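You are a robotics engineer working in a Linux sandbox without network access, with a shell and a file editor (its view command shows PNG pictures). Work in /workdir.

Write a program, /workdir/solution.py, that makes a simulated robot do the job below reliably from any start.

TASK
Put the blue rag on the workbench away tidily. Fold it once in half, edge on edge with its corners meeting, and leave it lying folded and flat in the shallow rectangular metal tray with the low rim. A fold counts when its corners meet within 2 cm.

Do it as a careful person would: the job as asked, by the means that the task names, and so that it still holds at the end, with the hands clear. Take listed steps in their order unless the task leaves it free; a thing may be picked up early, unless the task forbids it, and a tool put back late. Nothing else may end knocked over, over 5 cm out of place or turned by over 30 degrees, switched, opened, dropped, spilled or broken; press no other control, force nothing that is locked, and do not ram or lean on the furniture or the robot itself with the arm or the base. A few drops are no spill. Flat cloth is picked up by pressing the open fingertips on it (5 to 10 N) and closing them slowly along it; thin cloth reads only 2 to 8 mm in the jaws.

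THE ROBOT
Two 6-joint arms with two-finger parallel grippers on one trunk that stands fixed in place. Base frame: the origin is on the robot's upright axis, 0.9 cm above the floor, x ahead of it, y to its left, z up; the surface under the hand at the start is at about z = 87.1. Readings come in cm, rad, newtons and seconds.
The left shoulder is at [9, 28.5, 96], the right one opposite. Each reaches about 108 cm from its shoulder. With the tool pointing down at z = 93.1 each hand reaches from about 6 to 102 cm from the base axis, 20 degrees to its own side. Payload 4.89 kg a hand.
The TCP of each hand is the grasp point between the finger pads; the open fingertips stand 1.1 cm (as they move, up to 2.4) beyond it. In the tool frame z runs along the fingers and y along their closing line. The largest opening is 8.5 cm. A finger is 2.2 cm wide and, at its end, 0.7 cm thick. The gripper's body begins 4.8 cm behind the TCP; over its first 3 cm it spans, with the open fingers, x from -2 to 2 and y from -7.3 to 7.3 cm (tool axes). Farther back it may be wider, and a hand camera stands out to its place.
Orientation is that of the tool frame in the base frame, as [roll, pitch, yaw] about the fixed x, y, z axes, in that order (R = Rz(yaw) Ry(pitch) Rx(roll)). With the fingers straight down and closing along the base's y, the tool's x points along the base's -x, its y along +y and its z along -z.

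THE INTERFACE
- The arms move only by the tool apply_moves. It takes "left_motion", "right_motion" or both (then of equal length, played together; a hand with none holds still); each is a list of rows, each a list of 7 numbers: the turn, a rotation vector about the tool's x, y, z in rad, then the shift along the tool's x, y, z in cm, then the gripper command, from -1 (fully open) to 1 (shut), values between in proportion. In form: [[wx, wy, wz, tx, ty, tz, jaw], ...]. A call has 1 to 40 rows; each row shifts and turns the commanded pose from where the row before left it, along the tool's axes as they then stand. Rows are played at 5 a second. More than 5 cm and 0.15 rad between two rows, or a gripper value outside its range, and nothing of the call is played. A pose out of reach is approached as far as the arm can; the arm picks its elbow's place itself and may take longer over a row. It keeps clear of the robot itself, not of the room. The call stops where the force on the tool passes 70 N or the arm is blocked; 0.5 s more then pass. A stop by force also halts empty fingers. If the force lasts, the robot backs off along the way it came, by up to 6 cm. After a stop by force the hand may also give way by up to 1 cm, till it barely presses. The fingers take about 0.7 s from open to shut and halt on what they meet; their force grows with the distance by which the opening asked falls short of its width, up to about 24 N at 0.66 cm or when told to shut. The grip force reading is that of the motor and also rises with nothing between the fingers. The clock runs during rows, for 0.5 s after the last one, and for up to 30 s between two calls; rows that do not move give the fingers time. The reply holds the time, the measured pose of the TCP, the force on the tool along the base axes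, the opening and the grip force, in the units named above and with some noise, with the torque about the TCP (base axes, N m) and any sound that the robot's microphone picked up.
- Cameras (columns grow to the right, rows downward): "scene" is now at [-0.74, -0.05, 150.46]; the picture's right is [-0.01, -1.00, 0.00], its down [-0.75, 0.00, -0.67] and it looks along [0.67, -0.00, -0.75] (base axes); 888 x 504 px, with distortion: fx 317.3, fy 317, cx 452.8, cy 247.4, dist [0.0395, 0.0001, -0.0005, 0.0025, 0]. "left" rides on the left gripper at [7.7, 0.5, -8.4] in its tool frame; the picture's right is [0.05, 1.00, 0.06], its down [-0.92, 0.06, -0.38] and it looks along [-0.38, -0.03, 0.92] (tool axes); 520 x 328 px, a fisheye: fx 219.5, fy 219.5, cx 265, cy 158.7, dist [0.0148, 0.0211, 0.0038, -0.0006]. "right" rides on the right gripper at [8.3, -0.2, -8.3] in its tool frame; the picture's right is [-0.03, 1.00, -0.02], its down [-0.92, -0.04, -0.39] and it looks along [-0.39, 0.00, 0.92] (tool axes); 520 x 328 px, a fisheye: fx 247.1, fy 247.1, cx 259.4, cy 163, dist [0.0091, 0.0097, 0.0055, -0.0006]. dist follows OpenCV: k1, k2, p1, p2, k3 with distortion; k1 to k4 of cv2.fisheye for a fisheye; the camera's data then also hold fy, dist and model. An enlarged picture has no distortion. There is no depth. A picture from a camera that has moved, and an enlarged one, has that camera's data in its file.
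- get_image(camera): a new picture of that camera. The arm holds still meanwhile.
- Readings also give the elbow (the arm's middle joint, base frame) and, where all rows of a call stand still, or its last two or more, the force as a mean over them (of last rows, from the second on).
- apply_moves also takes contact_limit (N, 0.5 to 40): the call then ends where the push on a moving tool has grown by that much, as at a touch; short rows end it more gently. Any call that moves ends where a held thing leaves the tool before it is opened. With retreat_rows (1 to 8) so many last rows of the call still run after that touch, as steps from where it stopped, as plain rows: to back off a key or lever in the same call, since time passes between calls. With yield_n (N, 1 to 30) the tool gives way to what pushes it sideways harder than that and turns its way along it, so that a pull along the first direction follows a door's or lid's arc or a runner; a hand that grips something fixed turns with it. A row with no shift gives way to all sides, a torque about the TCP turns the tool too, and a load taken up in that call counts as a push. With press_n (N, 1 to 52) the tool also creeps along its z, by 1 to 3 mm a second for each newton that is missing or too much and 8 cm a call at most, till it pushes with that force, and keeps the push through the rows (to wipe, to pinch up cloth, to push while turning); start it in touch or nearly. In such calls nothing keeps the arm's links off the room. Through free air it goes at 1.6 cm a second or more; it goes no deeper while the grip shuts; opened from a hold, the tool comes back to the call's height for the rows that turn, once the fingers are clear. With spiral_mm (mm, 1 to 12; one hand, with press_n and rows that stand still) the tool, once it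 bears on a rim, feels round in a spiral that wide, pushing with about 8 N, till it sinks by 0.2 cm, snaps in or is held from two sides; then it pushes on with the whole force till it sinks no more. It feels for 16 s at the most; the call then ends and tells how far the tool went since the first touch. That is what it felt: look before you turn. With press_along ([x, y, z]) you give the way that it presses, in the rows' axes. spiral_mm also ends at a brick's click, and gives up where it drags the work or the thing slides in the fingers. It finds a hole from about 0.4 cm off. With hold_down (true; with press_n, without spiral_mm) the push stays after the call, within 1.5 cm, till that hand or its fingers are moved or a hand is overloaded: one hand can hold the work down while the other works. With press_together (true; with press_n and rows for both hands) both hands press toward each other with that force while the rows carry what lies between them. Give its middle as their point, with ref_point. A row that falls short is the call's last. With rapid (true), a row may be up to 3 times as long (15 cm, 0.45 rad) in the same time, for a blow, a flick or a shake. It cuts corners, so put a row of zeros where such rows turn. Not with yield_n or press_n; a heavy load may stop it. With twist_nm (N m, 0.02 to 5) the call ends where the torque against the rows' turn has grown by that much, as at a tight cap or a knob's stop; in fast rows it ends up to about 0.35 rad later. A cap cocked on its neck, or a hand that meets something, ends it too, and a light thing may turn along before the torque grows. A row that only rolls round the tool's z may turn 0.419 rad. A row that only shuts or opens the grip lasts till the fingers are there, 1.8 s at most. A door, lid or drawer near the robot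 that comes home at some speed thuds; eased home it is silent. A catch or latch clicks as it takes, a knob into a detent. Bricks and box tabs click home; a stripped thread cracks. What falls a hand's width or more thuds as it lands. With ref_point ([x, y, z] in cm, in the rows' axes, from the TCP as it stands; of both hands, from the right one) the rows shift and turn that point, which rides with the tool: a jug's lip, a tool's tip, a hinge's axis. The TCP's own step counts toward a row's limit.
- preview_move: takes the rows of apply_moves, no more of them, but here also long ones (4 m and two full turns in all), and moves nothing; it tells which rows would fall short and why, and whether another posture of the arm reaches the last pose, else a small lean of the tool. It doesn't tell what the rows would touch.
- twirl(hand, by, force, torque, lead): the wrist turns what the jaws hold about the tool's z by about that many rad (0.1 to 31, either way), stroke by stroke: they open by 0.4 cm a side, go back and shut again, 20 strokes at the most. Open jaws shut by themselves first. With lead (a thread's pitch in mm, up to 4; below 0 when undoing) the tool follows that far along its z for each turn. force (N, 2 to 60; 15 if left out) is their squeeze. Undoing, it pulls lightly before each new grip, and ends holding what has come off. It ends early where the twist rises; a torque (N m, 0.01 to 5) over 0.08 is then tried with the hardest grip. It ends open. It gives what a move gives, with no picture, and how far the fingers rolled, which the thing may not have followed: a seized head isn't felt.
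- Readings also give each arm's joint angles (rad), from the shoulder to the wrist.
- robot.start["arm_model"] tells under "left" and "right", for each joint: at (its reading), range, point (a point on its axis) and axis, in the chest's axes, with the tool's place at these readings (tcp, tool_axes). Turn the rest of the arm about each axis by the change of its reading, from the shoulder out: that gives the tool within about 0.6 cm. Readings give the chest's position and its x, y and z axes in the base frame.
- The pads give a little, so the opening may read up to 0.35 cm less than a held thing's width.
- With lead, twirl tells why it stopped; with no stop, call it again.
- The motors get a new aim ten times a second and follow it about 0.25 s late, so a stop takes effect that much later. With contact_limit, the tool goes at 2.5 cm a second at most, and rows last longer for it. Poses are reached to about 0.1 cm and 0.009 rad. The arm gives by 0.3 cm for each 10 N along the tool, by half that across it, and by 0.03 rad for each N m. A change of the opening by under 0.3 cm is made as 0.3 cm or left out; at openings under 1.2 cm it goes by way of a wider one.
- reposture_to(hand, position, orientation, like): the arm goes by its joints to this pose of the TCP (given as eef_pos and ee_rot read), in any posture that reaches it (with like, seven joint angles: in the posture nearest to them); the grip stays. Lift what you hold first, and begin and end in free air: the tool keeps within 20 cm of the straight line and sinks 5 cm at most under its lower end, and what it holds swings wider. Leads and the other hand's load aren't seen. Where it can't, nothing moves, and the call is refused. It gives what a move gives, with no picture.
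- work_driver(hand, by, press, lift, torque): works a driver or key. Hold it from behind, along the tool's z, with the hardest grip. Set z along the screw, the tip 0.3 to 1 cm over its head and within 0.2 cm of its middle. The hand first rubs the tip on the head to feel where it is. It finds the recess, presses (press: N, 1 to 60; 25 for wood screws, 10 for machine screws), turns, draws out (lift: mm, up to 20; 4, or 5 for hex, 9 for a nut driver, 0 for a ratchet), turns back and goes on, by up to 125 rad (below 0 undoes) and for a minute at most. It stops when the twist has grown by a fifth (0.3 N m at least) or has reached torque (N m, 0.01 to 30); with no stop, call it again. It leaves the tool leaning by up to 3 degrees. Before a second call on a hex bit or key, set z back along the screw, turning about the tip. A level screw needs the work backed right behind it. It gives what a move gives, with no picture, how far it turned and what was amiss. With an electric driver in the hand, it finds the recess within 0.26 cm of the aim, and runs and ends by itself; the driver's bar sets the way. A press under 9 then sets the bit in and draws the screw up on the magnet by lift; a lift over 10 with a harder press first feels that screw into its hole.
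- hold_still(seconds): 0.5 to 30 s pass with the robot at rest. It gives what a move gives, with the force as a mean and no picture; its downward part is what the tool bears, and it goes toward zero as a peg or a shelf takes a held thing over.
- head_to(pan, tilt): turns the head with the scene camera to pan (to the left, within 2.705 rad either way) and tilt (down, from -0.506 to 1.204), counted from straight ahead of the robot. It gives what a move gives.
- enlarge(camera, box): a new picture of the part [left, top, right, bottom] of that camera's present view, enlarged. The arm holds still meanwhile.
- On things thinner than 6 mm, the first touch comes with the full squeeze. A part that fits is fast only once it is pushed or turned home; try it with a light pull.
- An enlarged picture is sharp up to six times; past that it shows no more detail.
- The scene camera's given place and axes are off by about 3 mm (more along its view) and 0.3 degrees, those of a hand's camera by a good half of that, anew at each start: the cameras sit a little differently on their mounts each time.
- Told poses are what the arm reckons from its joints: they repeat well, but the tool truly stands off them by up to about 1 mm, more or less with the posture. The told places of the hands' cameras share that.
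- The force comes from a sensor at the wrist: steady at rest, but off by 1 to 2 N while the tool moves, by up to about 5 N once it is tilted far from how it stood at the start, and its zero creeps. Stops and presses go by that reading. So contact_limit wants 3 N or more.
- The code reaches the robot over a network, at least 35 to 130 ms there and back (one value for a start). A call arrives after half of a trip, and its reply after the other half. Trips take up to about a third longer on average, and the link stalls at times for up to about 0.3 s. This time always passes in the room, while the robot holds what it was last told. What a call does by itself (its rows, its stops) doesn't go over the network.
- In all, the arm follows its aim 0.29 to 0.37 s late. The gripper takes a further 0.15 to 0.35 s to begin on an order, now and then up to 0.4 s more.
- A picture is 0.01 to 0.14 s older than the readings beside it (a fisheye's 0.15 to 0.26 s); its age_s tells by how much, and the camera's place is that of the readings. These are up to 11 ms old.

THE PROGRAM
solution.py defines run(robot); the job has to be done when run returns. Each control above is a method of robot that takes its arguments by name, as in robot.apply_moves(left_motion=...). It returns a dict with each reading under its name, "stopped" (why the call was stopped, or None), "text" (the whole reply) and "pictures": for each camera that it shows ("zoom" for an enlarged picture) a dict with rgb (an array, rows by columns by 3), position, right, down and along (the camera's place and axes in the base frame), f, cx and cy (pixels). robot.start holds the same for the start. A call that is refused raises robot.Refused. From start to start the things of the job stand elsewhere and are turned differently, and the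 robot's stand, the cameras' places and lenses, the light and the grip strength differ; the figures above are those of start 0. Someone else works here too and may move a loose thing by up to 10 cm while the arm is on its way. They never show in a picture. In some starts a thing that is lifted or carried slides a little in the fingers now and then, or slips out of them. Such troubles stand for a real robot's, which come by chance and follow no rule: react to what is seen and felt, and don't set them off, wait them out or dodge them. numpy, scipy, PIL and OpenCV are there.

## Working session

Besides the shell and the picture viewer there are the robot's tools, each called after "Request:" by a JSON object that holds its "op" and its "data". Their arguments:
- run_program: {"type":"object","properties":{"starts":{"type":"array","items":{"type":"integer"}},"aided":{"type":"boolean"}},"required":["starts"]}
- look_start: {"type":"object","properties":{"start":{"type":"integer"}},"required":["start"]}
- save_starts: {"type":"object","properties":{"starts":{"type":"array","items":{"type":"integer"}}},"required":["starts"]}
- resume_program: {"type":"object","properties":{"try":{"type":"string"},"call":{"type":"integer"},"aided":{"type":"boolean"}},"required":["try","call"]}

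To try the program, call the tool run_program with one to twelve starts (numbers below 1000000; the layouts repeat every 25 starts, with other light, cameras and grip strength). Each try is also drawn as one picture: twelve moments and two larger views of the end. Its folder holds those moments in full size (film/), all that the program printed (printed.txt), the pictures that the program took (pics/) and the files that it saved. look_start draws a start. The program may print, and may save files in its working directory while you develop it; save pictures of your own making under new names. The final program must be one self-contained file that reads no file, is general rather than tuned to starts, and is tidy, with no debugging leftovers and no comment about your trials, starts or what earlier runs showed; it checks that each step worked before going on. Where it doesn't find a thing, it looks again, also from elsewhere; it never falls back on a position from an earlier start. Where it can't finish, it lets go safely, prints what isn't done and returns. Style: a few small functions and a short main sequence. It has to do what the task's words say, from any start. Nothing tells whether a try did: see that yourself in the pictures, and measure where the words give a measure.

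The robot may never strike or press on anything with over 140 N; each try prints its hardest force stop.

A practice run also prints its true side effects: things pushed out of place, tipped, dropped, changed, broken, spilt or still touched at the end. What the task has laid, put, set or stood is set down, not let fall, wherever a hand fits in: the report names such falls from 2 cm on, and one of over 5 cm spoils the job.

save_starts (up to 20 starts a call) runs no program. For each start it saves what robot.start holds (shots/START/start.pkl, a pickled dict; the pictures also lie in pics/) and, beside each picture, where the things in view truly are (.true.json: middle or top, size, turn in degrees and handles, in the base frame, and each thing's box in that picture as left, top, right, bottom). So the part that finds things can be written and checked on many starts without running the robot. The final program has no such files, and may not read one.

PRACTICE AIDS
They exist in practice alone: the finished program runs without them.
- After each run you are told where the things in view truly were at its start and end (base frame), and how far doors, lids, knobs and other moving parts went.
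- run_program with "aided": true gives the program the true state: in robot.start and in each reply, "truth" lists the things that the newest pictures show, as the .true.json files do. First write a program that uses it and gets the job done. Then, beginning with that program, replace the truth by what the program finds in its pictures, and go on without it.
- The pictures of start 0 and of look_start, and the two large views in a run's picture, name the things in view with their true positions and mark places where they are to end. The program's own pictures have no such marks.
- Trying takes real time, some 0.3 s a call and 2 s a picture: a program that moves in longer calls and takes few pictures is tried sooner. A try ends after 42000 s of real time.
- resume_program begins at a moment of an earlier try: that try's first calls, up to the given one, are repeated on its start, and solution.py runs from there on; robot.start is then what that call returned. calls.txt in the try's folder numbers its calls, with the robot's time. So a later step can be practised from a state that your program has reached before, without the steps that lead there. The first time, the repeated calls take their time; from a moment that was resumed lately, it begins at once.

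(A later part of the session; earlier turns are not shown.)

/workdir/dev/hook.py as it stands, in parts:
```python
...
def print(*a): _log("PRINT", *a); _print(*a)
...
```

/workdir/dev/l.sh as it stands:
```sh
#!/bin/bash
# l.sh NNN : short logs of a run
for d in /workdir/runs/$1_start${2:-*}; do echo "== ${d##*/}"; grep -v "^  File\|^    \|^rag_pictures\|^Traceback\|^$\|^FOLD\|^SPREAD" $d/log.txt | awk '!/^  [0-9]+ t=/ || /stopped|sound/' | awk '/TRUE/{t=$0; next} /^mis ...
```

Request:
{"op": "run_program", "data": {"starts": [100,101,102,103,104,105,106,107,108,109,110,112], "aided": false}}

```text
start 100: the program ran to its end; ended at 75 s after 44 calls; force stops 0; side effects: none; picture: runs/017_start100/film.png
truly, at the start (base frame, cm): blue rag middle [72.2, 10.3, 87.1], its own corners [[61.4, -3.4, 87.1], [85.2, -0.8, 87.2], [82.7, 23.2, 87.1], [58.9, 20.6, 87.2]], 100% lying open; hatch lid pan top [75.8, -22.5, 87.2], turned -3.0 degrees; hatch lid pan middle [75.8, -22.5, 87.9], turned -3.0 degrees; rough welded bracket middle [59.8, 48.4, 87.7], turned 4.0 degrees
truly, at the end (base frame, cm): blue rag middle [74.5, -22.7, 87.7], its own corners [[86.9, -17.2, 87.6], [87.1, -17.0, 87.7], [63.0, -16.3, 87.5], [62.8, -17.8, 87.5]], 53% lying open; hatch lid pan top [75.8, -22.5, 87.2], turned -3.0 degrees; hatch lid pan middle [75.8, -22.5, 87.9], turned -3.0 degrees; hand brush middle [99.7, -14.1, 90.9], turned 7.0 degrees; parts bin middle [100.4, 1.1, 93.3], turned -90.0 degrees
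truly, parts that move: sanding disc turns from 0 (shut) to 360 (open) degrees: 0 at the start, 0 to 0 on the way, 0 at the end; sander switch turns from 0 (shut) to 36 (open) degrees: -0 at the start, -0 to -0 on the way, -0 at the end; parts scale tare button slides from 0 (shut) to 2 (open) mm: -0 at the start, -0 to -0 on the way, -0 at the end; right workbench drawer slides from 0 (shut) to 385 (open) mm: 0 at the start, 0 to 0 on the way, 0 at the end

start 101: the program ran to its end; ended at 84 s after 50 calls; force stops 0; side effects: none; picture: runs/017_start101/film.png
truly, at the start (base frame, cm): blue rag middle [73.1, -4.5, 88.0], its own corners [[60.1, -16.3, 88.0], [83.9, -17.7, 88.0], [85.6, 6.4, 88.0], [61.7, 7.9, 88.1]], 100% lying open; hatch lid pan top [70.7, -35.1, 88.1], turned -10.0 degrees; hatch lid pan middle [70.7, -35.1, 88.7], turned -10.0 degrees; rough welded bracket middle [66.9, 36.2, 88.6], turned -19.0 degrees; rough welded bracket middle [77.5, 45.0, 88.6], turned 5.0 degrees; sander switch middle [86.2, 38.3, 92.2], turned to -0.0 degrees (shut 0.0, open 36.0); hand brush middle [96.2, -31.0, 91.8], turned -2.0 degrees
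truly, at the end (base frame, cm): blue rag middle [70.5, -35.6, 88.5], its own corners [[84.2, -32.0, 88.4], [83.4, -33.0, 88.6], [59.8, -28.1, 88.5], [60.4, -27.8, 88.4]], 51% lying open; hatch lid pan top [70.7, -35.1, 88.1], turned -10.0 degrees; hatch lid pan middle [70.7, -35.1, 88.7], turned -10.0 degrees; hand brush middle [96.2, -31.0, 91.8], turned -2.0 degrees
truly, parts that move: sander switch turns from 0 (shut) to 36 (open) degrees: -0 at the start, -0 to -0 on the way, -0 at the end; parts scale tare button slides from 0 (shut) to 2 (open) mm: -0 at the start, -0 to -0 on the way, -0 at the end; sanding disc turns from 0 (shut) to 360 (open) degrees: 0 at the start, 0 to 0 on the way, 0 at the end; right workbench drawer slides from 0 (shut) to 385 (open) mm: 0 at the start, 0 to 0 on the way, 0 at the end

start 102: the program ran to its end; ended at 165 s after 88 calls; force stops 0; side effects: none; picture: runs/017_start102/film.png
truly, at the start (base frame, cm): blue rag middle [72.5, 2.1, 88.4], its own corners [[61.8, -9.9, 88.3], [85.6, -8.1, 88.3], [73.9, -0.9, 88.8], [61.1, 14.2, 88.3]], 80% lying open; hatch lid pan top [74.3, -24.0, 88.3], turned -11.0 degrees; hatch lid pan middle [74.3, -24.0, 89.0], turned -11.0 degrees; rough welded bracket middle [71.9, 42.2, 88.8], turned -20.0 degrees; rough welded bracket middle [63.0, 53.7, 88.8], turned -31.0 degrees; sander switch middle [80.1, 47.5, 92.4], turned to -0.0 degrees (shut 0.0, open 36.0)
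truly, at the end (base frame, cm): blue rag middle [74.2, -25.2, 88.9], its own corners [[62.9, -18.2, 88.7], [86.4, -20.9, 88.7], [86.4, -21.7, 88.8], [63.5, -17.9, 89.0]], 50% lying open; hatch lid pan top [74.3, -24.0, 88.3], turned -11.0 degrees; hatch lid pan middle [74.3, -24.0, 89.0], turned -11.0 degrees; hand brush middle [99.4, -14.0, 92.1], turned 6.0 degrees
truly, parts that move: sander switch turns from 0 (shut) to 36 (open) degrees: -0 at the start, -0 to -0 on the way, -0 at the end; sanding disc turns from 0 (shut) to 360 (open) degrees: 0 at the start, 0 to 0 on the way, 0 at the end; parts scale tare button slides from 0 (shut) to 2 (open) mm: -0 at the start, -0 to -0 on the way, -0 at the end; right workbench drawer slides from 0 (shut) to 385 (open) mm: 0 at the start, 0 to 0 on the way, 0 at the end

start 103: the program ran to its end; ended at 66 s after 44 calls; force stops 0; side effects: none; picture: runs/017_start103/film.png
truly, at the start (base frame, cm): blue rag middle [74.3, 13.7, 89.0], its own corners [[63.7, -0.2, 89.0], [87.4, 2.9, 89.1], [84.5, 26.9, 89.0], [60.8, 23.7, 89.1]], 100% lying open; hatch lid pan top [78.0, -17.4, 89.1], turned 3.0 degrees; hatch lid pan middle [78.0, -17.4, 89.8], turned 3.0 degrees; rough welded bracket middle [67.9, 53.4, 89.6], turned -12.0 degrees
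truly, at the end (base frame, cm): blue rag middle [77.1, -17.5, 89.5], its own corners [[89.8, -11.4, 89.4], [88.8, -11.4, 89.6], [64.8, -12.7, 89.4], [65.6, -12.2, 89.4]], 52% lying open; hatch lid pan top [78.0, -17.4, 89.1], turned 3.0 degrees; hatch lid pan middle [78.0, -17.4, 89.8], turned 3.0 degrees; hand brush middle [102.0, -7.4, 92.8], turned 9.0 degrees
truly, parts that move: sanding disc turns from 0 (shut) to 360 (open) degrees: 0 at the start, 0 to 0 on the way, 0 at the end; sander switch turns from 0 (shut) to 36 (open) degrees: -0 at the start, -0 to -0 on the way, -0 at the end; parts scale tare button slides from 0 (shut) to 2 (open) mm: -0 at the start, -0 to -0 on the way, -0 at the end; right workbench drawer slides from 0 (shut) to 385 (open) mm: 0 at the start, 0 to 0 on the way, 0 at the end

start 104: the program ran to its end; ended at 124 s after 65 calls; force stops 0; side effects: none; picture: runs/017_start104/film.png
truly, at the start (base frame, cm): blue rag middle [73.4, -2.1, 87.8], its own corners [[62.1, -14.3, 87.5], [80.1, -15.7, 87.5], [85.8, 7.6, 87.5], [62.2, 9.9, 87.6]], 92% lying open; hatch lid pan top [75.2, -28.2, 87.6], turned 7.0 degrees; hatch lid pan middle [75.2, -28.2, 88.3], turned 7.0 degrees; rough welded bracket middle [74.3, 38.4, 88.1], turned 31.0 degrees; sander switch middle [83.9, 42.2, 91.7], turned to -0.0 degrees (shut 0.0, open 36.0); parts scale tare button middle [92.6, 20.9, 89.4], slid to -0.0 (shut 0.0, open 0.2); rough welded bracket middle [66.3, 55.1, 88.1], turned -12.0 degrees
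truly, at the end (base frame, cm): blue rag middle [74.2, -28.3, 88.3], its own corners [[86.0, -20.9, 88.1], [85.4, -21.2, 88.7], [62.0, -24.8, 88.5], [62.4, -24.0, 88.3]], 50% lying open; hatch lid pan top [75.2, -28.2, 87.6], turned 7.0 degrees; hatch lid pan middle [75.2, -28.2, 88.3], turned 7.0 degrees; hand brush middle [99.5, -20.5, 91.3], turned 2.0 degrees
truly, parts that move: sander switch turns from 0 (shut) to 36 (open) degrees: -0 at the start, -0 to -0 on the way, -0 at the end; parts scale tare button slides from 0 (shut) to 2 (open) mm: -0 at the start, -0 to -0 on the way, -0 at the end; sanding disc turns from 0 (shut) to 360 (open) degrees: 0 at the start, 0 to 0 on the way, 0 at the end; right workbench drawer slides from 0 (shut) to 385 (open) mm: 0 at the start, 0 to 0 on the way, 0 at the end

start 105: the program ran to its end; ended at 115 s after 65 calls; force stops 0; side effects: none; picture: runs/017_start105/film.png
truly, at the start (base frame, cm): blue rag middle [75.7, 1.4, 88.6], its own corners [[65.4, -12.8, 88.5], [77.9, 4.0, 89.5], [87.2, 12.9, 88.5], [63.4, 11.3, 88.6]], 85% lying open; hatch lid pan top [68.8, -31.9, 88.6], turned 80.0 degrees; hatch lid pan middle [68.8, -31.9, 89.2], turned 80.0 degrees; rough welded bracket middle [70.3, 39.2, 89.1], turned 55.0 degrees
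truly, at the end (base frame, cm): blue rag middle [69.1, -30.9, 89.1], its own corners [[61.3, -42.2, 89.5], [61.0, -41.7, 89.6], [65.9, -18.2, 89.2], [65.9, -19.0, 89.2]], 53% lying open; hatch lid pan top [68.8, -31.9, 88.6], turned 80.0 degrees; hatch lid pan middle [68.8, -31.9, 89.2], turned 80.0 degrees
truly, parts that move: sanding disc turns from 0 (shut) to 360 (open) degrees: 0 at the start, 0 to 0 on the way, 0 at the end; sander switch turns from 0 (shut) to 36 (open) degrees: -0 at the start, -0 to -0 on the way, -0 at the end; parts scale tare button slides from 0 (shut) to 2 (open) mm: -0 at the start, -0 to -0 on the way, -0 at the end; right workbench drawer slides from 0 (shut) to 385 (open) mm: 0 at the start, 0 to 0 on the way, 0 at the end

start 106: the program ran to its end; ended at 67 s after 44 calls; force stops 0; side effects: none; picture: runs/017_start106/film.png
truly, at the start (base frame, cm): blue rag middle [79.9, 0.0, 89.0], its own corners [[67.8, -12.8, 89.0], [91.8, -12.3, 89.1], [91.5, 11.8, 89.0], [67.6, 11.4, 89.1]], 100% lying open; hatch lid pan top [76.1, -33.2, 89.1], turned -74.0 degrees; hatch lid pan middle [76.1, -33.2, 89.8], turned -74.0 degrees; rough welded bracket middle [75.7, 39.1, 89.6], turned 35.0 degrees; rough welded bracket middle [74.8, 56.8, 89.6], turned -11.0 degrees; sander switch middle [89.6, 43.7, 93.2], turned to -0.0 degrees (shut 0.0, open 36.0); sanding disc middle [100.2, 44.1, 101.5], turned to 0.0 degrees (shut 0.0, open 360.0)
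truly, at the end (base frame, cm): blue rag middle [75.5, -32.6, 89.6], its own corners [[74.1, -46.5, 89.6], [73.5, -46.0, 89.5], [66.6, -22.9, 89.7], [66.5, -23.6, 89.8]], 53% lying open; hatch lid pan top [76.1, -33.2, 89.1], turned -74.0 degrees; hatch lid pan middle [76.1, -33.2, 89.8], turned -74.0 degrees; hand brush middle [104.9, -28.0, 92.8], turned 2.0 degrees
truly, parts that move: sander switch turns from 0 (shut) to 36 (open) degrees: -0 at the start, -0 to -0 on the way, -0 at the end; sanding disc turns from 0 (shut) to 360 (open) degrees: 0 at the start, 0 to 0 on the way, 0 at the end; parts scale tare button slides from 0 (shut) to 2 (open) mm: -0 at the start, -0 to -0 on the way, -0 at the end; right workbench drawer slides from 0 (shut) to 385 (open) mm: 0 at the start, 0 to 0 on the way, 0 at the end

start 107: the program ran to its end; ended at 153 s after 88 calls; force stops 0; side effects: none; picture: runs/017_start107/film.png
truly, at the start (base frame, cm): blue rag middle [75.0, 11.3, 87.4], its own corners [[64.6, -1.9, 87.3], [88.3, 1.5, 87.3], [79.4, 11.0, 87.5], [62.5, 22.2, 87.4]], 86% lying open; hatch lid pan top [77.2, -22.4, 87.4], turned 3.0 degrees; rough welded bracket middle [66.4, 53.8, 87.8], turned 42.0 degrees; hatch lid pan middle [77.2, -22.4, 88.0], turned 3.0 degrees; sander switch middle [78.2, 56.6, 91.5], turned to -0.0 degrees (shut 0.0, open 36.0)
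truly, at the end (base frame, cm): blue rag middle [77.0, -23.1, 87.8], its own corners [[64.6, -17.8, 87.9], [88.0, -15.8, 88.2], [88.0, -17.5, 88.1], [65.1, -19.0, 88.4]], 52% lying open; hatch lid pan top [77.2, -22.4, 87.4], turned 3.0 degrees; hatch lid pan middle [77.2, -22.4, 88.0], turned 3.0 degrees; hand brush middle [103.4, -11.9, 91.1], turned 10.0 degrees
truly, parts that move: sander switch turns from 0 (shut) to 36 (open) degrees: -0 at the start, -0 to -0 on the way, -0 at the end; parts scale tare button slides from 0 (shut) to 2 (open) mm: -0 at the start, -0 to -0 on the way, -0 at the end; sanding disc turns from 0 (shut) to 360 (open) degrees: 0 at the start, 0 to 0 on the way, 0 at the end; right workbench drawer slides from 0 (shut) to 385 (open) mm: 0 at the start, 0 to 0 on the way, 0 at the end

start 108: the program ran to its end; ended at 78 s after 44 calls; force stops 0; side effects: none; picture: runs/017_start108/film.png
truly, at the start (base frame, cm): blue rag middle [78.8, 13.6, 88.1], its own corners [[68.2, -0.3, 88.1], [91.9, 2.8, 88.1], [89.0, 26.7, 88.1], [65.3, 23.7, 88.2]], 100% lying open; hatch lid pan top [83.1, -13.7, 88.2], turned 10.0 degrees; rough welded bracket middle [70.8, 51.0, 88.7], turned 75.0 degrees; sander switch middle [83.6, 58.1, 92.3], turned to -0.0 degrees (shut 0.0, open 36.0); rough welded bracket middle [70.4, 67.2, 88.7], turned 46.0 degrees; hatch lid pan middle [83.1, -13.7, 88.8], turned 10.0 degrees; sanding disc middle [94.1, 59.8, 100.5], turned to 0.0 degrees (shut 0.0, open 360.0); parts scale tare button middle [100.5, 30.6, 89.9], slid to -0.0 (shut 0.0, open 0.2)
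truly, at the end (base frame, cm): blue rag middle [82.0, -13.9, 88.7], its own corners [[93.2, -5.8, 88.5], [92.8, -5.7, 88.7], [69.1, -10.6, 88.6], [69.6, -10.8, 88.5]], 52% lying open; hatch lid pan top [83.1, -13.7, 88.2], turned 10.0 degrees; hatch lid pan middle [83.1, -13.7, 88.8], turned 10.0 degrees; hand brush middle [106.1, -3.4, 91.9], turned 8.0 degrees
truly, parts that move: sander switch turns from 0 (shut) to 36 (open) degrees: -0 at the start, -0 to -0 on the way, -0 at the end; sanding disc turns from 0 (shut) to 360 (open) degrees: 0 at the start, 0 to 0 on the way, 0 at the end; parts scale tare button slides from 0 (shut) to 2 (open) mm: -0 at the start, -0 to -0 on the way, -0 at the end; right workbench drawer slides from 0 (shut) to 385 (open) mm: 0 at the start, 0 to 0 on the way, 0 at the end

start 109: the program ran to its end; ended at 61 s after 49 calls; force stops 0; side effects: none; picture: runs/017_start109/film.png
truly, at the start (base frame, cm): blue rag middle [78.0, 1.4, 87.8], its own corners [[65.9, -11.3, 87.8], [89.8, -10.9, 87.8], [89.6, 13.2, 87.8], [65.7, 12.9, 87.8]], 100% lying open; hatch lid pan top [73.4, -28.9, 87.9], turned -79.0 degrees; hatch lid pan middle [73.4, -28.9, 88.5], turned -79.0 degrees; rough welded bracket middle [70.4, 36.5, 88.3], turned 64.0 degrees; rough welded bracket middle [79.5, 51.3, 88.3], turned -23.0 degrees
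truly, at the end (base frame, cm): blue rag middle [73.0, -28.1, 88.3], its own corners [[69.8, -41.6, 88.4], [69.6, -41.1, 88.2], [65.4, -17.3, 88.4], [65.3, -17.9, 88.5]], 53% lying open; hatch lid pan top [73.4, -28.9, 87.9], turned -79.0 degrees; hatch lid pan middle [73.4, -28.9, 88.5], turned -79.0 degrees; hand brush middle [103.0, -24.6, 91.6], turned 2.0 degrees
truly, parts that move: sanding disc turns from 0 (shut) to 360 (open) degrees: 0 at the start, 0 to 0 on the way, 0 at the end; parts scale tare button slides from 0 (shut) to 2 (open) mm: -0 at the start, -0 to -0 on the way, -0 at the end; sander switch turns from 0 (shut) to 36 (open) degrees: -0 at the start, -0 to -0 on the way, -0 at the end; right workbench drawer slides from 0 (shut) to 385 (open) mm: 0 at the start, 0 to 0 on the way, 0 at the end

start 110: the program ran to its end; ended at 115 s after 70 calls; force stops 0; side effects: none; picture: runs/017_start110/film.png
truly, at the start (base frame, cm): blue rag middle [79.9, 8.3, 87.8], its own corners [[71.1, -7.0, 87.5], [93.9, 0.4, 87.5], [86.4, 23.1, 87.5], [67.3, 16.8, 87.6]], 93% lying open; hatch lid pan top [84.1, -25.2, 87.6], turned 7.0 degrees; rough welded bracket middle [67.1, 45.3, 88.1], turned 48.0 degrees; hatch lid pan middle [84.1, -25.2, 88.2], turned 7.0 degrees; rough welded bracket middle [74.6, 56.7, 88.1], turned -14.0 degrees; sander switch middle [85.2, 50.5, 91.7], turned to -0.0 degrees (shut 0.0, open 36.0); parts scale tare button middle [95.6, 21.3, 89.4], slid to -0.0 (shut 0.0, open 0.2)
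truly, at the end (base frame, cm): blue rag middle [83.0, -25.9, 88.1], its own corners [[94.9, -18.8, 87.9], [94.2, -19.2, 88.4], [70.5, -22.1, 88.0], [71.2, -21.7, 87.9]], 51% lying open; hatch lid pan top [84.1, -25.2, 87.6], turned 7.0 degrees; hatch lid pan middle [84.1, -25.2, 88.2], turned 7.0 degrees; hand brush middle [108.1, -17.1, 91.3], turned 8.0 degrees
truly, parts that move: sander switch turns from 0 (shut) to 36 (open) degrees: -0 at the start, -0 to -0 on the way, -0 at the end; parts scale tare button slides from 0 (shut) to 2 (open) mm: -0 at the start, -0 to -0 on the way, -0 at the end; sanding disc turns from 0 (shut) to 360 (open) degrees: 0 at the start, 0 to 0 on the way, 0 at the end; right workbench drawer slides from 0 (shut) to 385 (open) mm: 0 at the start, 0 to 0 on the way, 0 at the end

start 112: the program ran to its end; ended at 119 s after 77 calls; force stops 0; side effects: none; picture: runs/017_start112/film.png
truly, at the start (base frame, cm): blue rag middle [78.7, 1.1, 87.6], its own corners [[66.2, -11.0, 87.5], [90.2, -11.3, 87.5], [90.2, 12.8, 87.5], [71.7, 6.4, 88.1]], 98% lying open; hatch lid pan top [68.2, -28.3, 87.5], turned -23.0 degrees; hatch lid pan middle [68.2, -28.3, 88.2], turned -23.0 degrees; rough welded bracket middle [77.3, 45.8, 88.0], turned 22.0 degrees
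truly, at the end (base frame, cm): blue rag middle [67.8, -28.7, 88.1], its own corners [[81.8, -28.1, 87.9], [80.5, -28.5, 88.0], [59.3, -19.4, 89.0], [59.7, -19.0, 89.1]], 51% lying open; hatch lid pan top [68.2, -28.3, 87.5], turned -23.0 degrees; hatch lid pan middle [68.2, -28.3, 88.2], turned -23.0 degrees
truly, parts that move: sanding disc turns from 0 (shut) to 360 (open) degrees: 0 at the start, 0 to 0 on the way, 0 at the end; sander switch turns from 0 (shut) to 36 (open) degrees: -0 at the start, -0 to -0 on the way, -0 at the end; parts scale tare button slides from 0 (shut) to 2 (open) mm: -0 at the start, -0 to -0 on the way, -0 at the end; right workbench drawer slides from 0 (shut) to 385 (open) mm: 0 at the start, 0 to 0 on the way, 0 at the end
```

```bash
cd /workdir && ls runs/017_start100; dev/l.sh 017 | grep -v "^plan_landing $"
```

```text
calls.txt
film
film.png
log.txt
looks.pkl
pics
printed.txt
solution.py
== 017_start100
look c[72.1 10.2] A540 sides[23.  23.3 23.  23.2] box 24.4x24.0 rag1.0 skew0.2 ang[84 93 86 81] open True folded False margin -35.8 z 88.1 size 23.7
plan_landing yaw 1.53 way -1 aside 4.5 cost 0.89
PINCH [72.2  9.8] yaw 0.10 span 19.3 tilt 0.0
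look c[ 74.8 -22.4] A282 sides[23.9 11.1 24.3 11.3] box 24.8x12.4 rag0.9 skew0.4 ang[95 86 93 92] open False folded True margin 0.8 z 87.1 size 23.7
misfit 0.2 0.0 tray 0.56 0.72 0.57 0.67
== 017_start101
look c[73.2 -4.7] A561 sides[23.5 23.5 23.5 23.8] box 24.7x24.6 rag0.9 skew0.3 ang[85 96 87 80] open True folded False margin -33.7 z 87.8 size 24.1
plan_landing yaw 1.40 way -1 aside 4.5 cost 1.09
PINCH [73.3 -5. ] yaw -0.07 span 19.6 tilt 0.0
look c[ 70.7 -35.7] A274 sides[23.6 11.7 23.6 11.3] box 24.7x12.1 rag0.5 skew0.7 ang[92 86 89 92] open False folded True margin 1.6 z 88.1 size 24.1
misfit 1.0 0.0 tray None 0.42 0.72 0.60 0.72
== 017_start102
look c[72.1  0.8] A436 sides[23.4 11.5 25.5 24. ] box 24.1x24.0 rag2.3 skew6.6 ang[ 83  87 125  88] open False folded False margin -26.5 z 87.9 size 24.4
PINCH [63.1  1.9] yaw 0.03 span 18.6 tilt 0.0
look c[70.2  2.9] A521 sides[21.1 22.5 22.9 21.4] box 23.8x23.7 rag1.7 skew1.0 ang[113  99  90  86] open False folded False margin -29.5 z 88.4 size 24.4
PINCH [69.9 12.8] yaw 1.59 span 17.6 tilt 0.35
look c[72.8  2. ] A532 sides[23.2 22.4 21.6 23.1] box 24.4x23.8 rag1.3 skew0.3 ang[105  95  86  82] open True folded False margin -29.2 z 88.4 size 24.4
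plan_landing yaw 1.38 way -1 aside 4.5 cost 0.83
PINCH [72.9  2.5] yaw -0.06 span 18.7 tilt 0.0
look c[ 74.8 -25.3] A277 sides[24.1 11.9 22.7 10.6] box 25.3x12.3 rag1.0 skew1.0 ang[ 90  99 103  91] open False folded True margin 1.2 z 88.3 size 24.4
misfit 0.0 0.6 0.0 0.0 0.0 0.0 tray 0.59 0.69 0.72 0.70 0.50 0.70
== 017_start103
look c[74.2 13.3] A535 sides[23.  23.  22.8 23.2] box 24.3x23.9 rag1.0 skew0.2 ang[80 85 97 84] open True folded False margin -33.6 z 89.4 size 23.5
plan_landing yaw 1.61 way -1 aside 4.5 cost 0.87
PINCH [74.3 13. ] yaw 0.12 span 19.1 tilt 0.0
look c[ 77.1 -17.7] A273 sides[22.9 11.  24.3 10.8] box 24.6x12.2 rag1.0 skew0.9 ang[102  86  93 102] open False folded True margin 1.4 z 89.1 size 23.5
misfit 0.4 0.0 tray 0.56 0.74 0.54 0.76
== 017_start104
look c[73.1 -1.7] A484 sides[17.7 23.1 22.9 23.4] box 25.1x23.1 rag2.1 skew0.7 ang[97 87 80 49] open False folded False margin -29.3 z 88.0 size 23.6
PINCH [63.7 -2.1] yaw -0.01 span 18.2 tilt 0.0
look c[71.1 -2.2] A534 sides[22.3 23.  23.2 23.1] box 24.4x24.0 rag1.3 skew0.0 ang[80 98 87 80] open True folded False margin -28.8 z 87.7 size 23.6
plan_landing yaw 1.69 way -1 aside 4.5 cost 1.15
PINCH [71.2 -2.9] yaw -0.01 span 19.0 tilt 0.0
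look c[ 74.5 -28.4] A261 sides[24.  10.4 23.7 11. ] box 24.6x11.6 rag0.6 skew0.7 ang[91 74 92 97] open False folded True margin 1.3 z 87.6 size 23.6
misfit 0.2 1.4 1.6 0.0 tray 0.56 0.69 0.68 0.48 0.70
== 017_start105
look c[74.9  2.1] A453 sides[26.3 11.7 22.8 23.7] box 24.4x24.2 rag2.1 skew6.4 ang[128  97  86  80] open False folded False margin -33.1 z 89.1 size 24.2
PINCH [65.9 -0.7] yaw 0.08 span 18.5 tilt 0.0
look c[73.   0.1] A553 sides[23.4 23.7 23.2 23.2] box 24.8x24.3 rag1.1 skew0.6 ang[84 93 94 75] open True folded False margin -31.6 z 88.6 size 24.2
plan_landing yaw -0.17 way 1 aside 0.0 cost 0.48
PINCH [72.3 -0.4] yaw 0.02 span 19.5 tilt 0.0
look c[ 69.  -30.9] A287 sides[11.5 23.5 11.8 24. ] box 25.1x12.8 rag1.1 skew1.6 ang[92 80 99 86] open False folded True margin 1.0 z 88.5 size 24.2
misfit 2.1 1.9 0.7 0.0 tray 0.72 0.55 0.49 0.65 0.49
== 017_start106
look c[79.7 -0.3] A552 sides[23.4 23.3 23.3 23.5] box 24.5x24.2 rag0.9 skew0.2 ang[83 97 87 78] open True folded False margin -30.6 z 89.3 size 23.9
plan_landing yaw 0.31 way 1 aside 0.0 cost 0.47
PINCH [79.2 -0.7] yaw 0.01 span 19.4 tilt 0.0
look c[ 75.5 -32.8] A292 sides[11.6 23.7 11.9 23.7] box 25.2x12.8 rag0.9 skew0.2 ang[90 92 94 94] open False folded True margin 1.2 z 89.1 size 23.9
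misfit 0.7 0.0 tray 0.52 0.67 0.59 0.62
== 017_start107
look c[74.7 10.2] A472 sides[23.3 14.1 25.  23.8] box 24.3x24.1 rag2.5 skew4.7 ang[ 82  84 124  89] open False folded False margin -35.9 z 87.2 size 24.3
PINCH [65.2 10.2] yaw 0.09 span 18.6 tilt 0.0
look c[71.9 11.1] A530 sides[20.6 22.8 22.8 22.5] box 24.0x23.9 rag2.0 skew1.3 ang[112 101  87  87] open False folded False margin -36.7 z 87.7 size 24.3
PINCH [72.2 21.1] yaw 1.52 span 17.6 tilt 0.35
look c[74.8  9.8] A544 sides[22.7 22.9 22.9 23.3] box 24.3x24.0 rag0.9 skew0.5 ang[98 78 92 88] open True folded False margin -35.7 z 87.4 size 24.3
plan_landing yaw 1.64 way -1 aside 1.5 cost 0.72
PINCH [74.9 10. ] yaw -0.01 span 19.1 tilt 0.0
look c[ 77.5 -23.3] A288 sides[23.6 12.7 23.3 11.3] box 25.1x12.7 rag1.1 skew0.8 ang[ 99  92  84 108] open False folded True margin 1.4 z 87.3 size 24.3
misfit 2.2 1.9 0.0 0.0 2.6 0.0 tray 0.58 0.77 0.75 0.74 0.55 0.76
== 017_start108
look c[78.7 13.6] A557 sides[23.4 23.5 23.4 23.5] box 24.7x24.4 rag1.0 skew0.2 ang[84 98 89 80] open True folded False margin -30.0 z 87.8 size 23.9
plan_landing yaw 1.75 way -1 aside 3.0 cost 0.82
PINCH [78.8 13.2] yaw 0.12 span 19.5 tilt 0.0
look c[ 81.7 -13.8] A279 sides[23.8 11.4 24.  11.8] box 24.6x12.7 rag0.9 skew0.7 ang[89 84 91 82] open False folded True margin 1.3 z 88.2 size 23.9
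misfit 0.0 0.0 tray 0.72 0.69 0.56 0.73
== 017_start109
look c[78.   1.2] A552 sides[23.2 23.5 23.4 23.5] box 24.4x24.4 rag0.9 skew0.4 ang[86 96 87 81] open True folded False margin -27.8 z 87.7 size 24.0
plan_landing yaw 0.19 way 1 aside 0.0 cost 0.33
PINCH [77.5  0.8] yaw 0.00 span 19.5 tilt 0.0
look c[ 72.9 -28.3] A284 sides[11.6 23.4 11.6 24.1] box 24.9x12.6 rag0.9 skew1.1 ang[86 95 86 93] open False folded True margin 1.3 z 87.8 size 24.0
misfit 0.0 0.0 tray 0.52 0.65 0.56 0.64
== 017_start110
look c[79.7  7.6] A497 sides[23.2 23.3 19.5 23.6] box 24.6x23.5 rag1.3 skew2.7 ang[82 88 92 89] open False folded False margin -37.5 z 87.7 size 23.8
PINCH [70.5  4.8] yaw 0.15 span 18.5 tilt 0.0
look c[77.3  8.5] A547 sides[23.1 23.3 22.8 23.1] box 24.1x24.1 rag0.8 skew0.5 ang[87 91 87 81] open True folded False margin -37.4 z 87.6 size 23.8
plan_landing yaw 1.68 way -1 aside 3.0 cost 1.20
PINCH [77.5  8.3] yaw -0.03 span 19.2 tilt 0.0
look c[ 82.9 -26. ] A272 sides[23.4 11.3 24.2 11.2] box 24.6x12.1 rag0.9 skew0.5 ang[89 88 84 89] open False folded True margin 1.0 z 87.5 size 23.8
misfit 2.2 1.3 1.0 0.0 tray 0.63 0.71 0.71 0.53 0.67
== 017_start112
look c[79.1  0.6] A536 sides[23.5 23.7 23.1 18.3] box 24.6x24.5 rag4.1 skew4.2 ang[ 87  95 134 126  79] open False folded False margin -36.6 z 87.1 size 23.9
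PINCH [89.2  0.5] yaw -0.01 span 18.5 tilt 0.35
look c[76.7  0.4] A547 sides[23.2 22.3 23.1 23.4] box 24.6x24.2 rag1.2 skew0.3 ang[89 99 85 84] open True folded False margin -35.1 z 87.5 size 23.9
plan_landing yaw 1.16 way -1 aside 0.0 cost 0.22
PINCH [76.7  0.1] yaw 0.00 span 18.8 tilt 0.0
look c[ 67.9 -29. ] A279 sides[23.7 11.7 23.3 11.6] box 24.9x12.4 rag0.5 skew1.6 ang[90 80 94 99] open False folded True margin 1.7 z 87.4 size 23.9
misfit 0.0 0.0 0.0 0.0 tray None None None None 0.57 0.66 0.72 0.49 0.69
```

```bash
cd /workdir && cat dev/raw.py dev/pick.py; python3 dev/raw.py 017 -1
```

```text
# raw.py NNN looks(e.g. 2,3) [cam] -> dev/s.png with raw close-ups, robot at the bottom
import sys,pickle,cv2,numpy as np,os,glob
ims=[];W=int(os.environ.get('W',400));N=int(os.environ.get('N',4))
for k in sys.argv[2].split(','):
  for d in sorted(glob.glob(f'runs/{sys.argv[1]}*')):
    L=pickle.load(open(d+'/looks.pkl','rb'))
    if int(k)>=len(L): continue
    p=L[int(k)][0][int(sys.argv[3]) if len(sys.argv)>3 else -1]['rgb']
    h,w=p.shape[:2]; p=p[h//6:h*5//6,w//6:w*5//6]
    im=cv2.resize(np.ascontiguousarray(p[::-1,::-1,::-1]),(W,W),interpolation=cv2.INTER_CUBIC); cv2.putText(im,d.split('start')[-1]+':'+k,(3,14),0,.5,(0,0,255),1); ims.append(im)
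while len(ims)%N: ims.append(ims[0]*0)
cv2.imwrite('dev/s.png',np.vstack([np.hstack(ims[k:k+N]) for k in range(0,len(ims),N)]))
# pick.py 014_start37:2 013_start30:2 ... -> raw close-ups
import sys,pickle,cv2,numpy as np,os
ims=[];W=int(os.environ.get('W',400));N=int(os.environ.get('N',4))
for a in sys.argv[1:]:
    d,k=a.split(':'); L=pickle.load(open('runs/'+d+'/looks.pkl','rb'))
    for k in (k.split(',') if k else range(1,len(L))):
        p=L[int(k)][0][-1]['rgb']; h,w=p.shape[:2]; p=p[h//8:h*7//8,w//8:w*7//8]
        im=cv2.resize(np.ascontiguousarray(p[::-1,::-1,::-1]),(W,W),interpolation=cv2.INTER_AREA); cv2.putText(im,d.split('start')[-1]+':'+str(k),(3,14),0,.5,(0,0,255),1); ims.append(im)
while len(ims)%N: ims.append(ims[0]*0)
cv2.imwrite('dev/s.png',np.vstack([np.hstack(ims[k:k+N]) for k in range(0,len(ims),N)]))
```

View /workdir/dev/s.png

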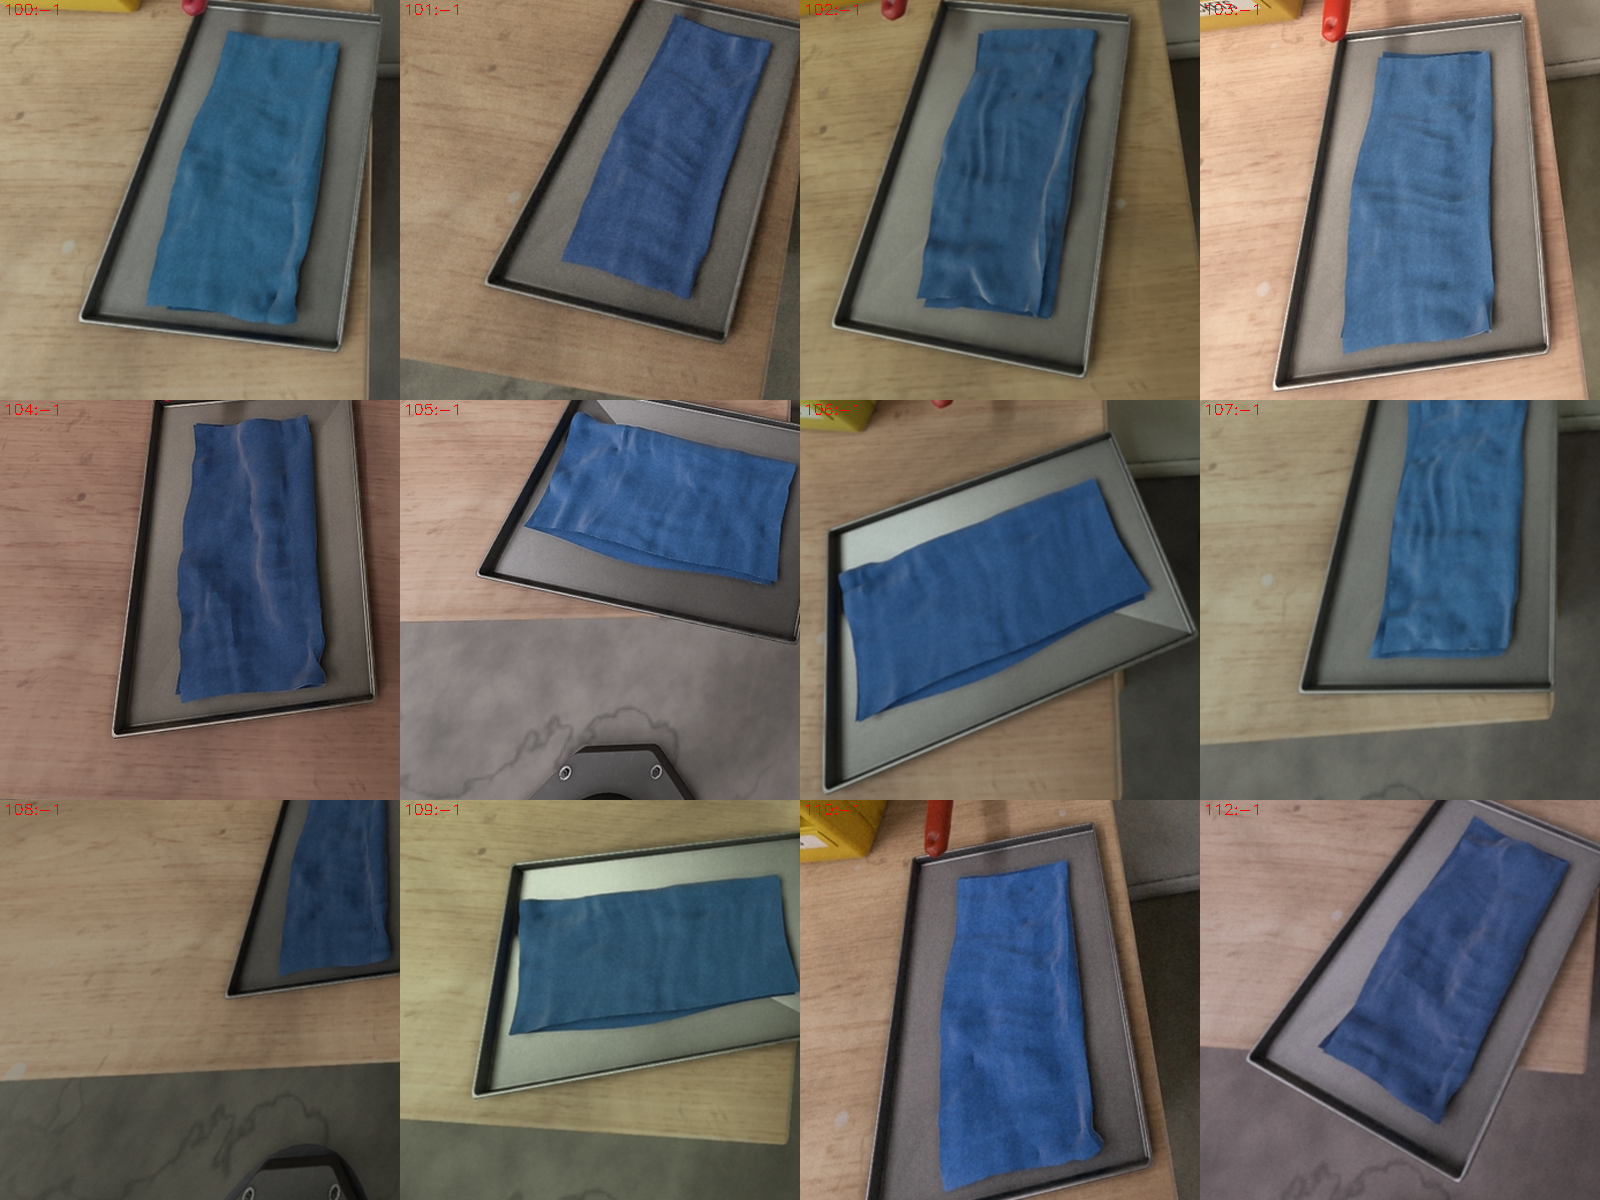

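```bash
cd /workdir && W=380 python3 dev/pick.py 017_start102:1,2,3 017_start112:2 017_start107:1,2,3 017_start104:2
```

```text
(no output)
```

View /workdir/dev/s.png

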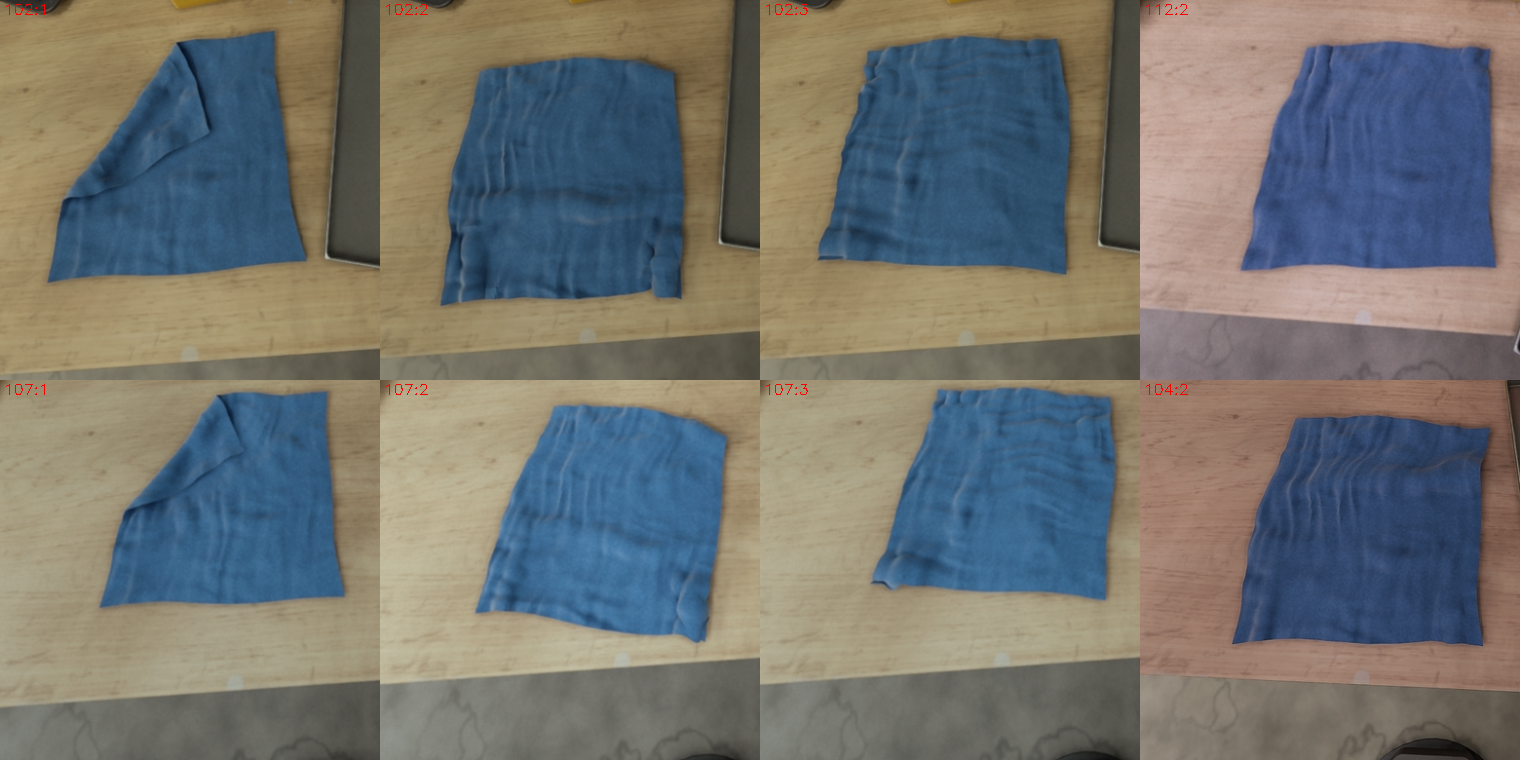

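```bash
cd /workdir && cat > dev/hang.py <<'E'
import glob,re,sys,numpy as np
np.set_printoptions(precision=1,suppress=True,linewidth=200,sign=' ',floatmode='fixed')
for r in sys.argv[1:]:
  for d in sorted(glob.glob(f'runs/{r}_*')):
    L=open(d+'/log.txt').read().split('\n')
    try: i=[k for k,l in enumerate(L) if l.startswith('plan_landing yaw')][0]
    except IndexError: continue
    m=re.match(r'plan_landing yaw (\S+) way (\S+) aside (\S+)',L[i]); lyaw,way,aside=map(float,m.groups())
    j=[k for k in range(i,len(L)) if L[k].startswith('PINCH')]
    if not j: continue
    j=j[0]; m=re.match(r'PINCH \[(.*)\] yaw (\S+)',L[j]); pl=np.array(m.group(1).split(),float); yaw=float(m.group(2))
    if abs(yaw)>.7: continue
    T=[(k,np.array(eval(re.search(r'\[\[.*\]\]',l).group(0)))) for k,l in enumerate(L) if ' TRUE ' in l]
    if not T: continue
    C0=[c for k,c in T if k<j][-1]; z=C0[:,2].min()
    H=[(k,c) for k,c in T if k>j and c[:,2].min()>z+1.6]
    if not H: continue
    E=[c for k,c in T if k>H[0][0] and c[:,2].min()<z+1.2]
    if not E: continue
    H=H[0][1]; E=E[0]
    u=np.array([np.cos(yaw),np.sin(yaw)]); v=np.array([-u[1],u[0]]); a=(C0[:,:2]-pl)@u; l=(C0[:,:2]-pl)@v
    U=np.array([np.cos(lyaw),np.sin(lyaw)]); V=np.array([-U[1],U[0]]); out=[]
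    for sd in (1,-1):
        t,b=np.argmax(sd*l-way*a),np.argmax(sd*l+way*a)
        out+=[np.array([abs(a[t])-abs(a[b]),H[b,2]-H[t,2],-(E[t]-E[b])[:2]@U*way]),np.array([sd*(l[t]-l[b]),sd*(H[t]-H[b])[:2]@V,sd*(E[t]-E[b])[:2]@V])]
    print(d[5:8],d.split('start')[1].rjust(3),int(way),aside,sum(x.startswith('SPREAD') for x in L[:i]),'acrossL',out[0],'R',out[2],' alongL',out[1],'R',out[3])
E
python3 dev/hang.py 013 014 015 016
```

```text
014  50 -1 4.5 1 acrossL [-0.7 -1.6 -0.3] R [-0.7 -1.3 -0.5]  alongL [ 0.2  0.4  0.4] R [-1.0 -2.0 -1.7]
014  55 1 0.0 1 acrossL [-0.4 -0.3  0.1] R [ 0.1 -0.2  0.3]  alongL [-0.3 -0.7 -0.8] R [-0.1  1.1  0.2]
014  56 -1 0.0 1 acrossL [-0.7 -0.5 -0.8] R [-0.5 -0.8 -0.5]  alongL [-0.0  0.1  0.1] R [-1.0 -1.4 -1.1]
014  59 -1 0.0 0 acrossL [-0.9 -0.9 -1.1] R [-0.5 -1.6 -0.6]  alongL [ 0.4  0.5  0.7] R [-0.3 -0.5 -0.6]
014  61 -1 0.0 0 acrossL [-1.0 -1.1  0.2] R [-1.2 -0.9 -0.4]  alongL [ 0.1  0.9  0.7] R [-0.1 -0.8 -0.6]
015  37 -1 0.0 1 acrossL [-0.4 -0.6 -0.3] R [-0.5 -0.9 -0.1]  alongL [-0.7  0.1  0.2] R [-0.1 -0.6 -0.7]
015  52 -1 4.5 1 acrossL [-0.4 -0.2 -0.2] R [-0.4 -1.6 -0.8]  alongL [-0.1 -0.4 -0.7] R [-0.2  0.1  0.1]
015  54 -1 1.5 2 acrossL [-0.0 -1.1  0.1] R [-0.4  0.1  0.4]  alongL [ 0.5  2.1  1.1] R [-0.5 -1.9 -1.4]
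015  57 -1 1.5 1 acrossL [-0.7 -0.3  0.1] R [-0.2 -0.9 -0.0]  alongL [-0.5 -0.6 -0.7] R [-0.1  0.0  0.0]
015  62 -1 0.0 1 acrossL [ 0.1  1.1  0.8] R [-0.3  0.1  0.6]  alongL [-0.0  2.1  0.4] R [-0.8 -1.2 -1.4]
015  80 1 0.0 1 acrossL [-0.6 -0.3  0.1] R [-1.0 -1.2 -0.0]  alongL [ 0.4  0.6  0.4] R [ 0.4 -0.3  0.1]
016  51 -1 4.5 0 acrossL [-1.2 -1.1 -0.3] R [-1.1 -1.4 -0.4]  alongL [ 0.3  0.4  0.5] R [-0.3 -0.8 -0.5]
016  84 1 0.0 0 acrossL [-1.1 -1.9 -1.2] R [-1.1 -0.7 -0.1]  alongL [-0.2  0.1  0.3] R [ 0.1 -0.5 -0.3]
```

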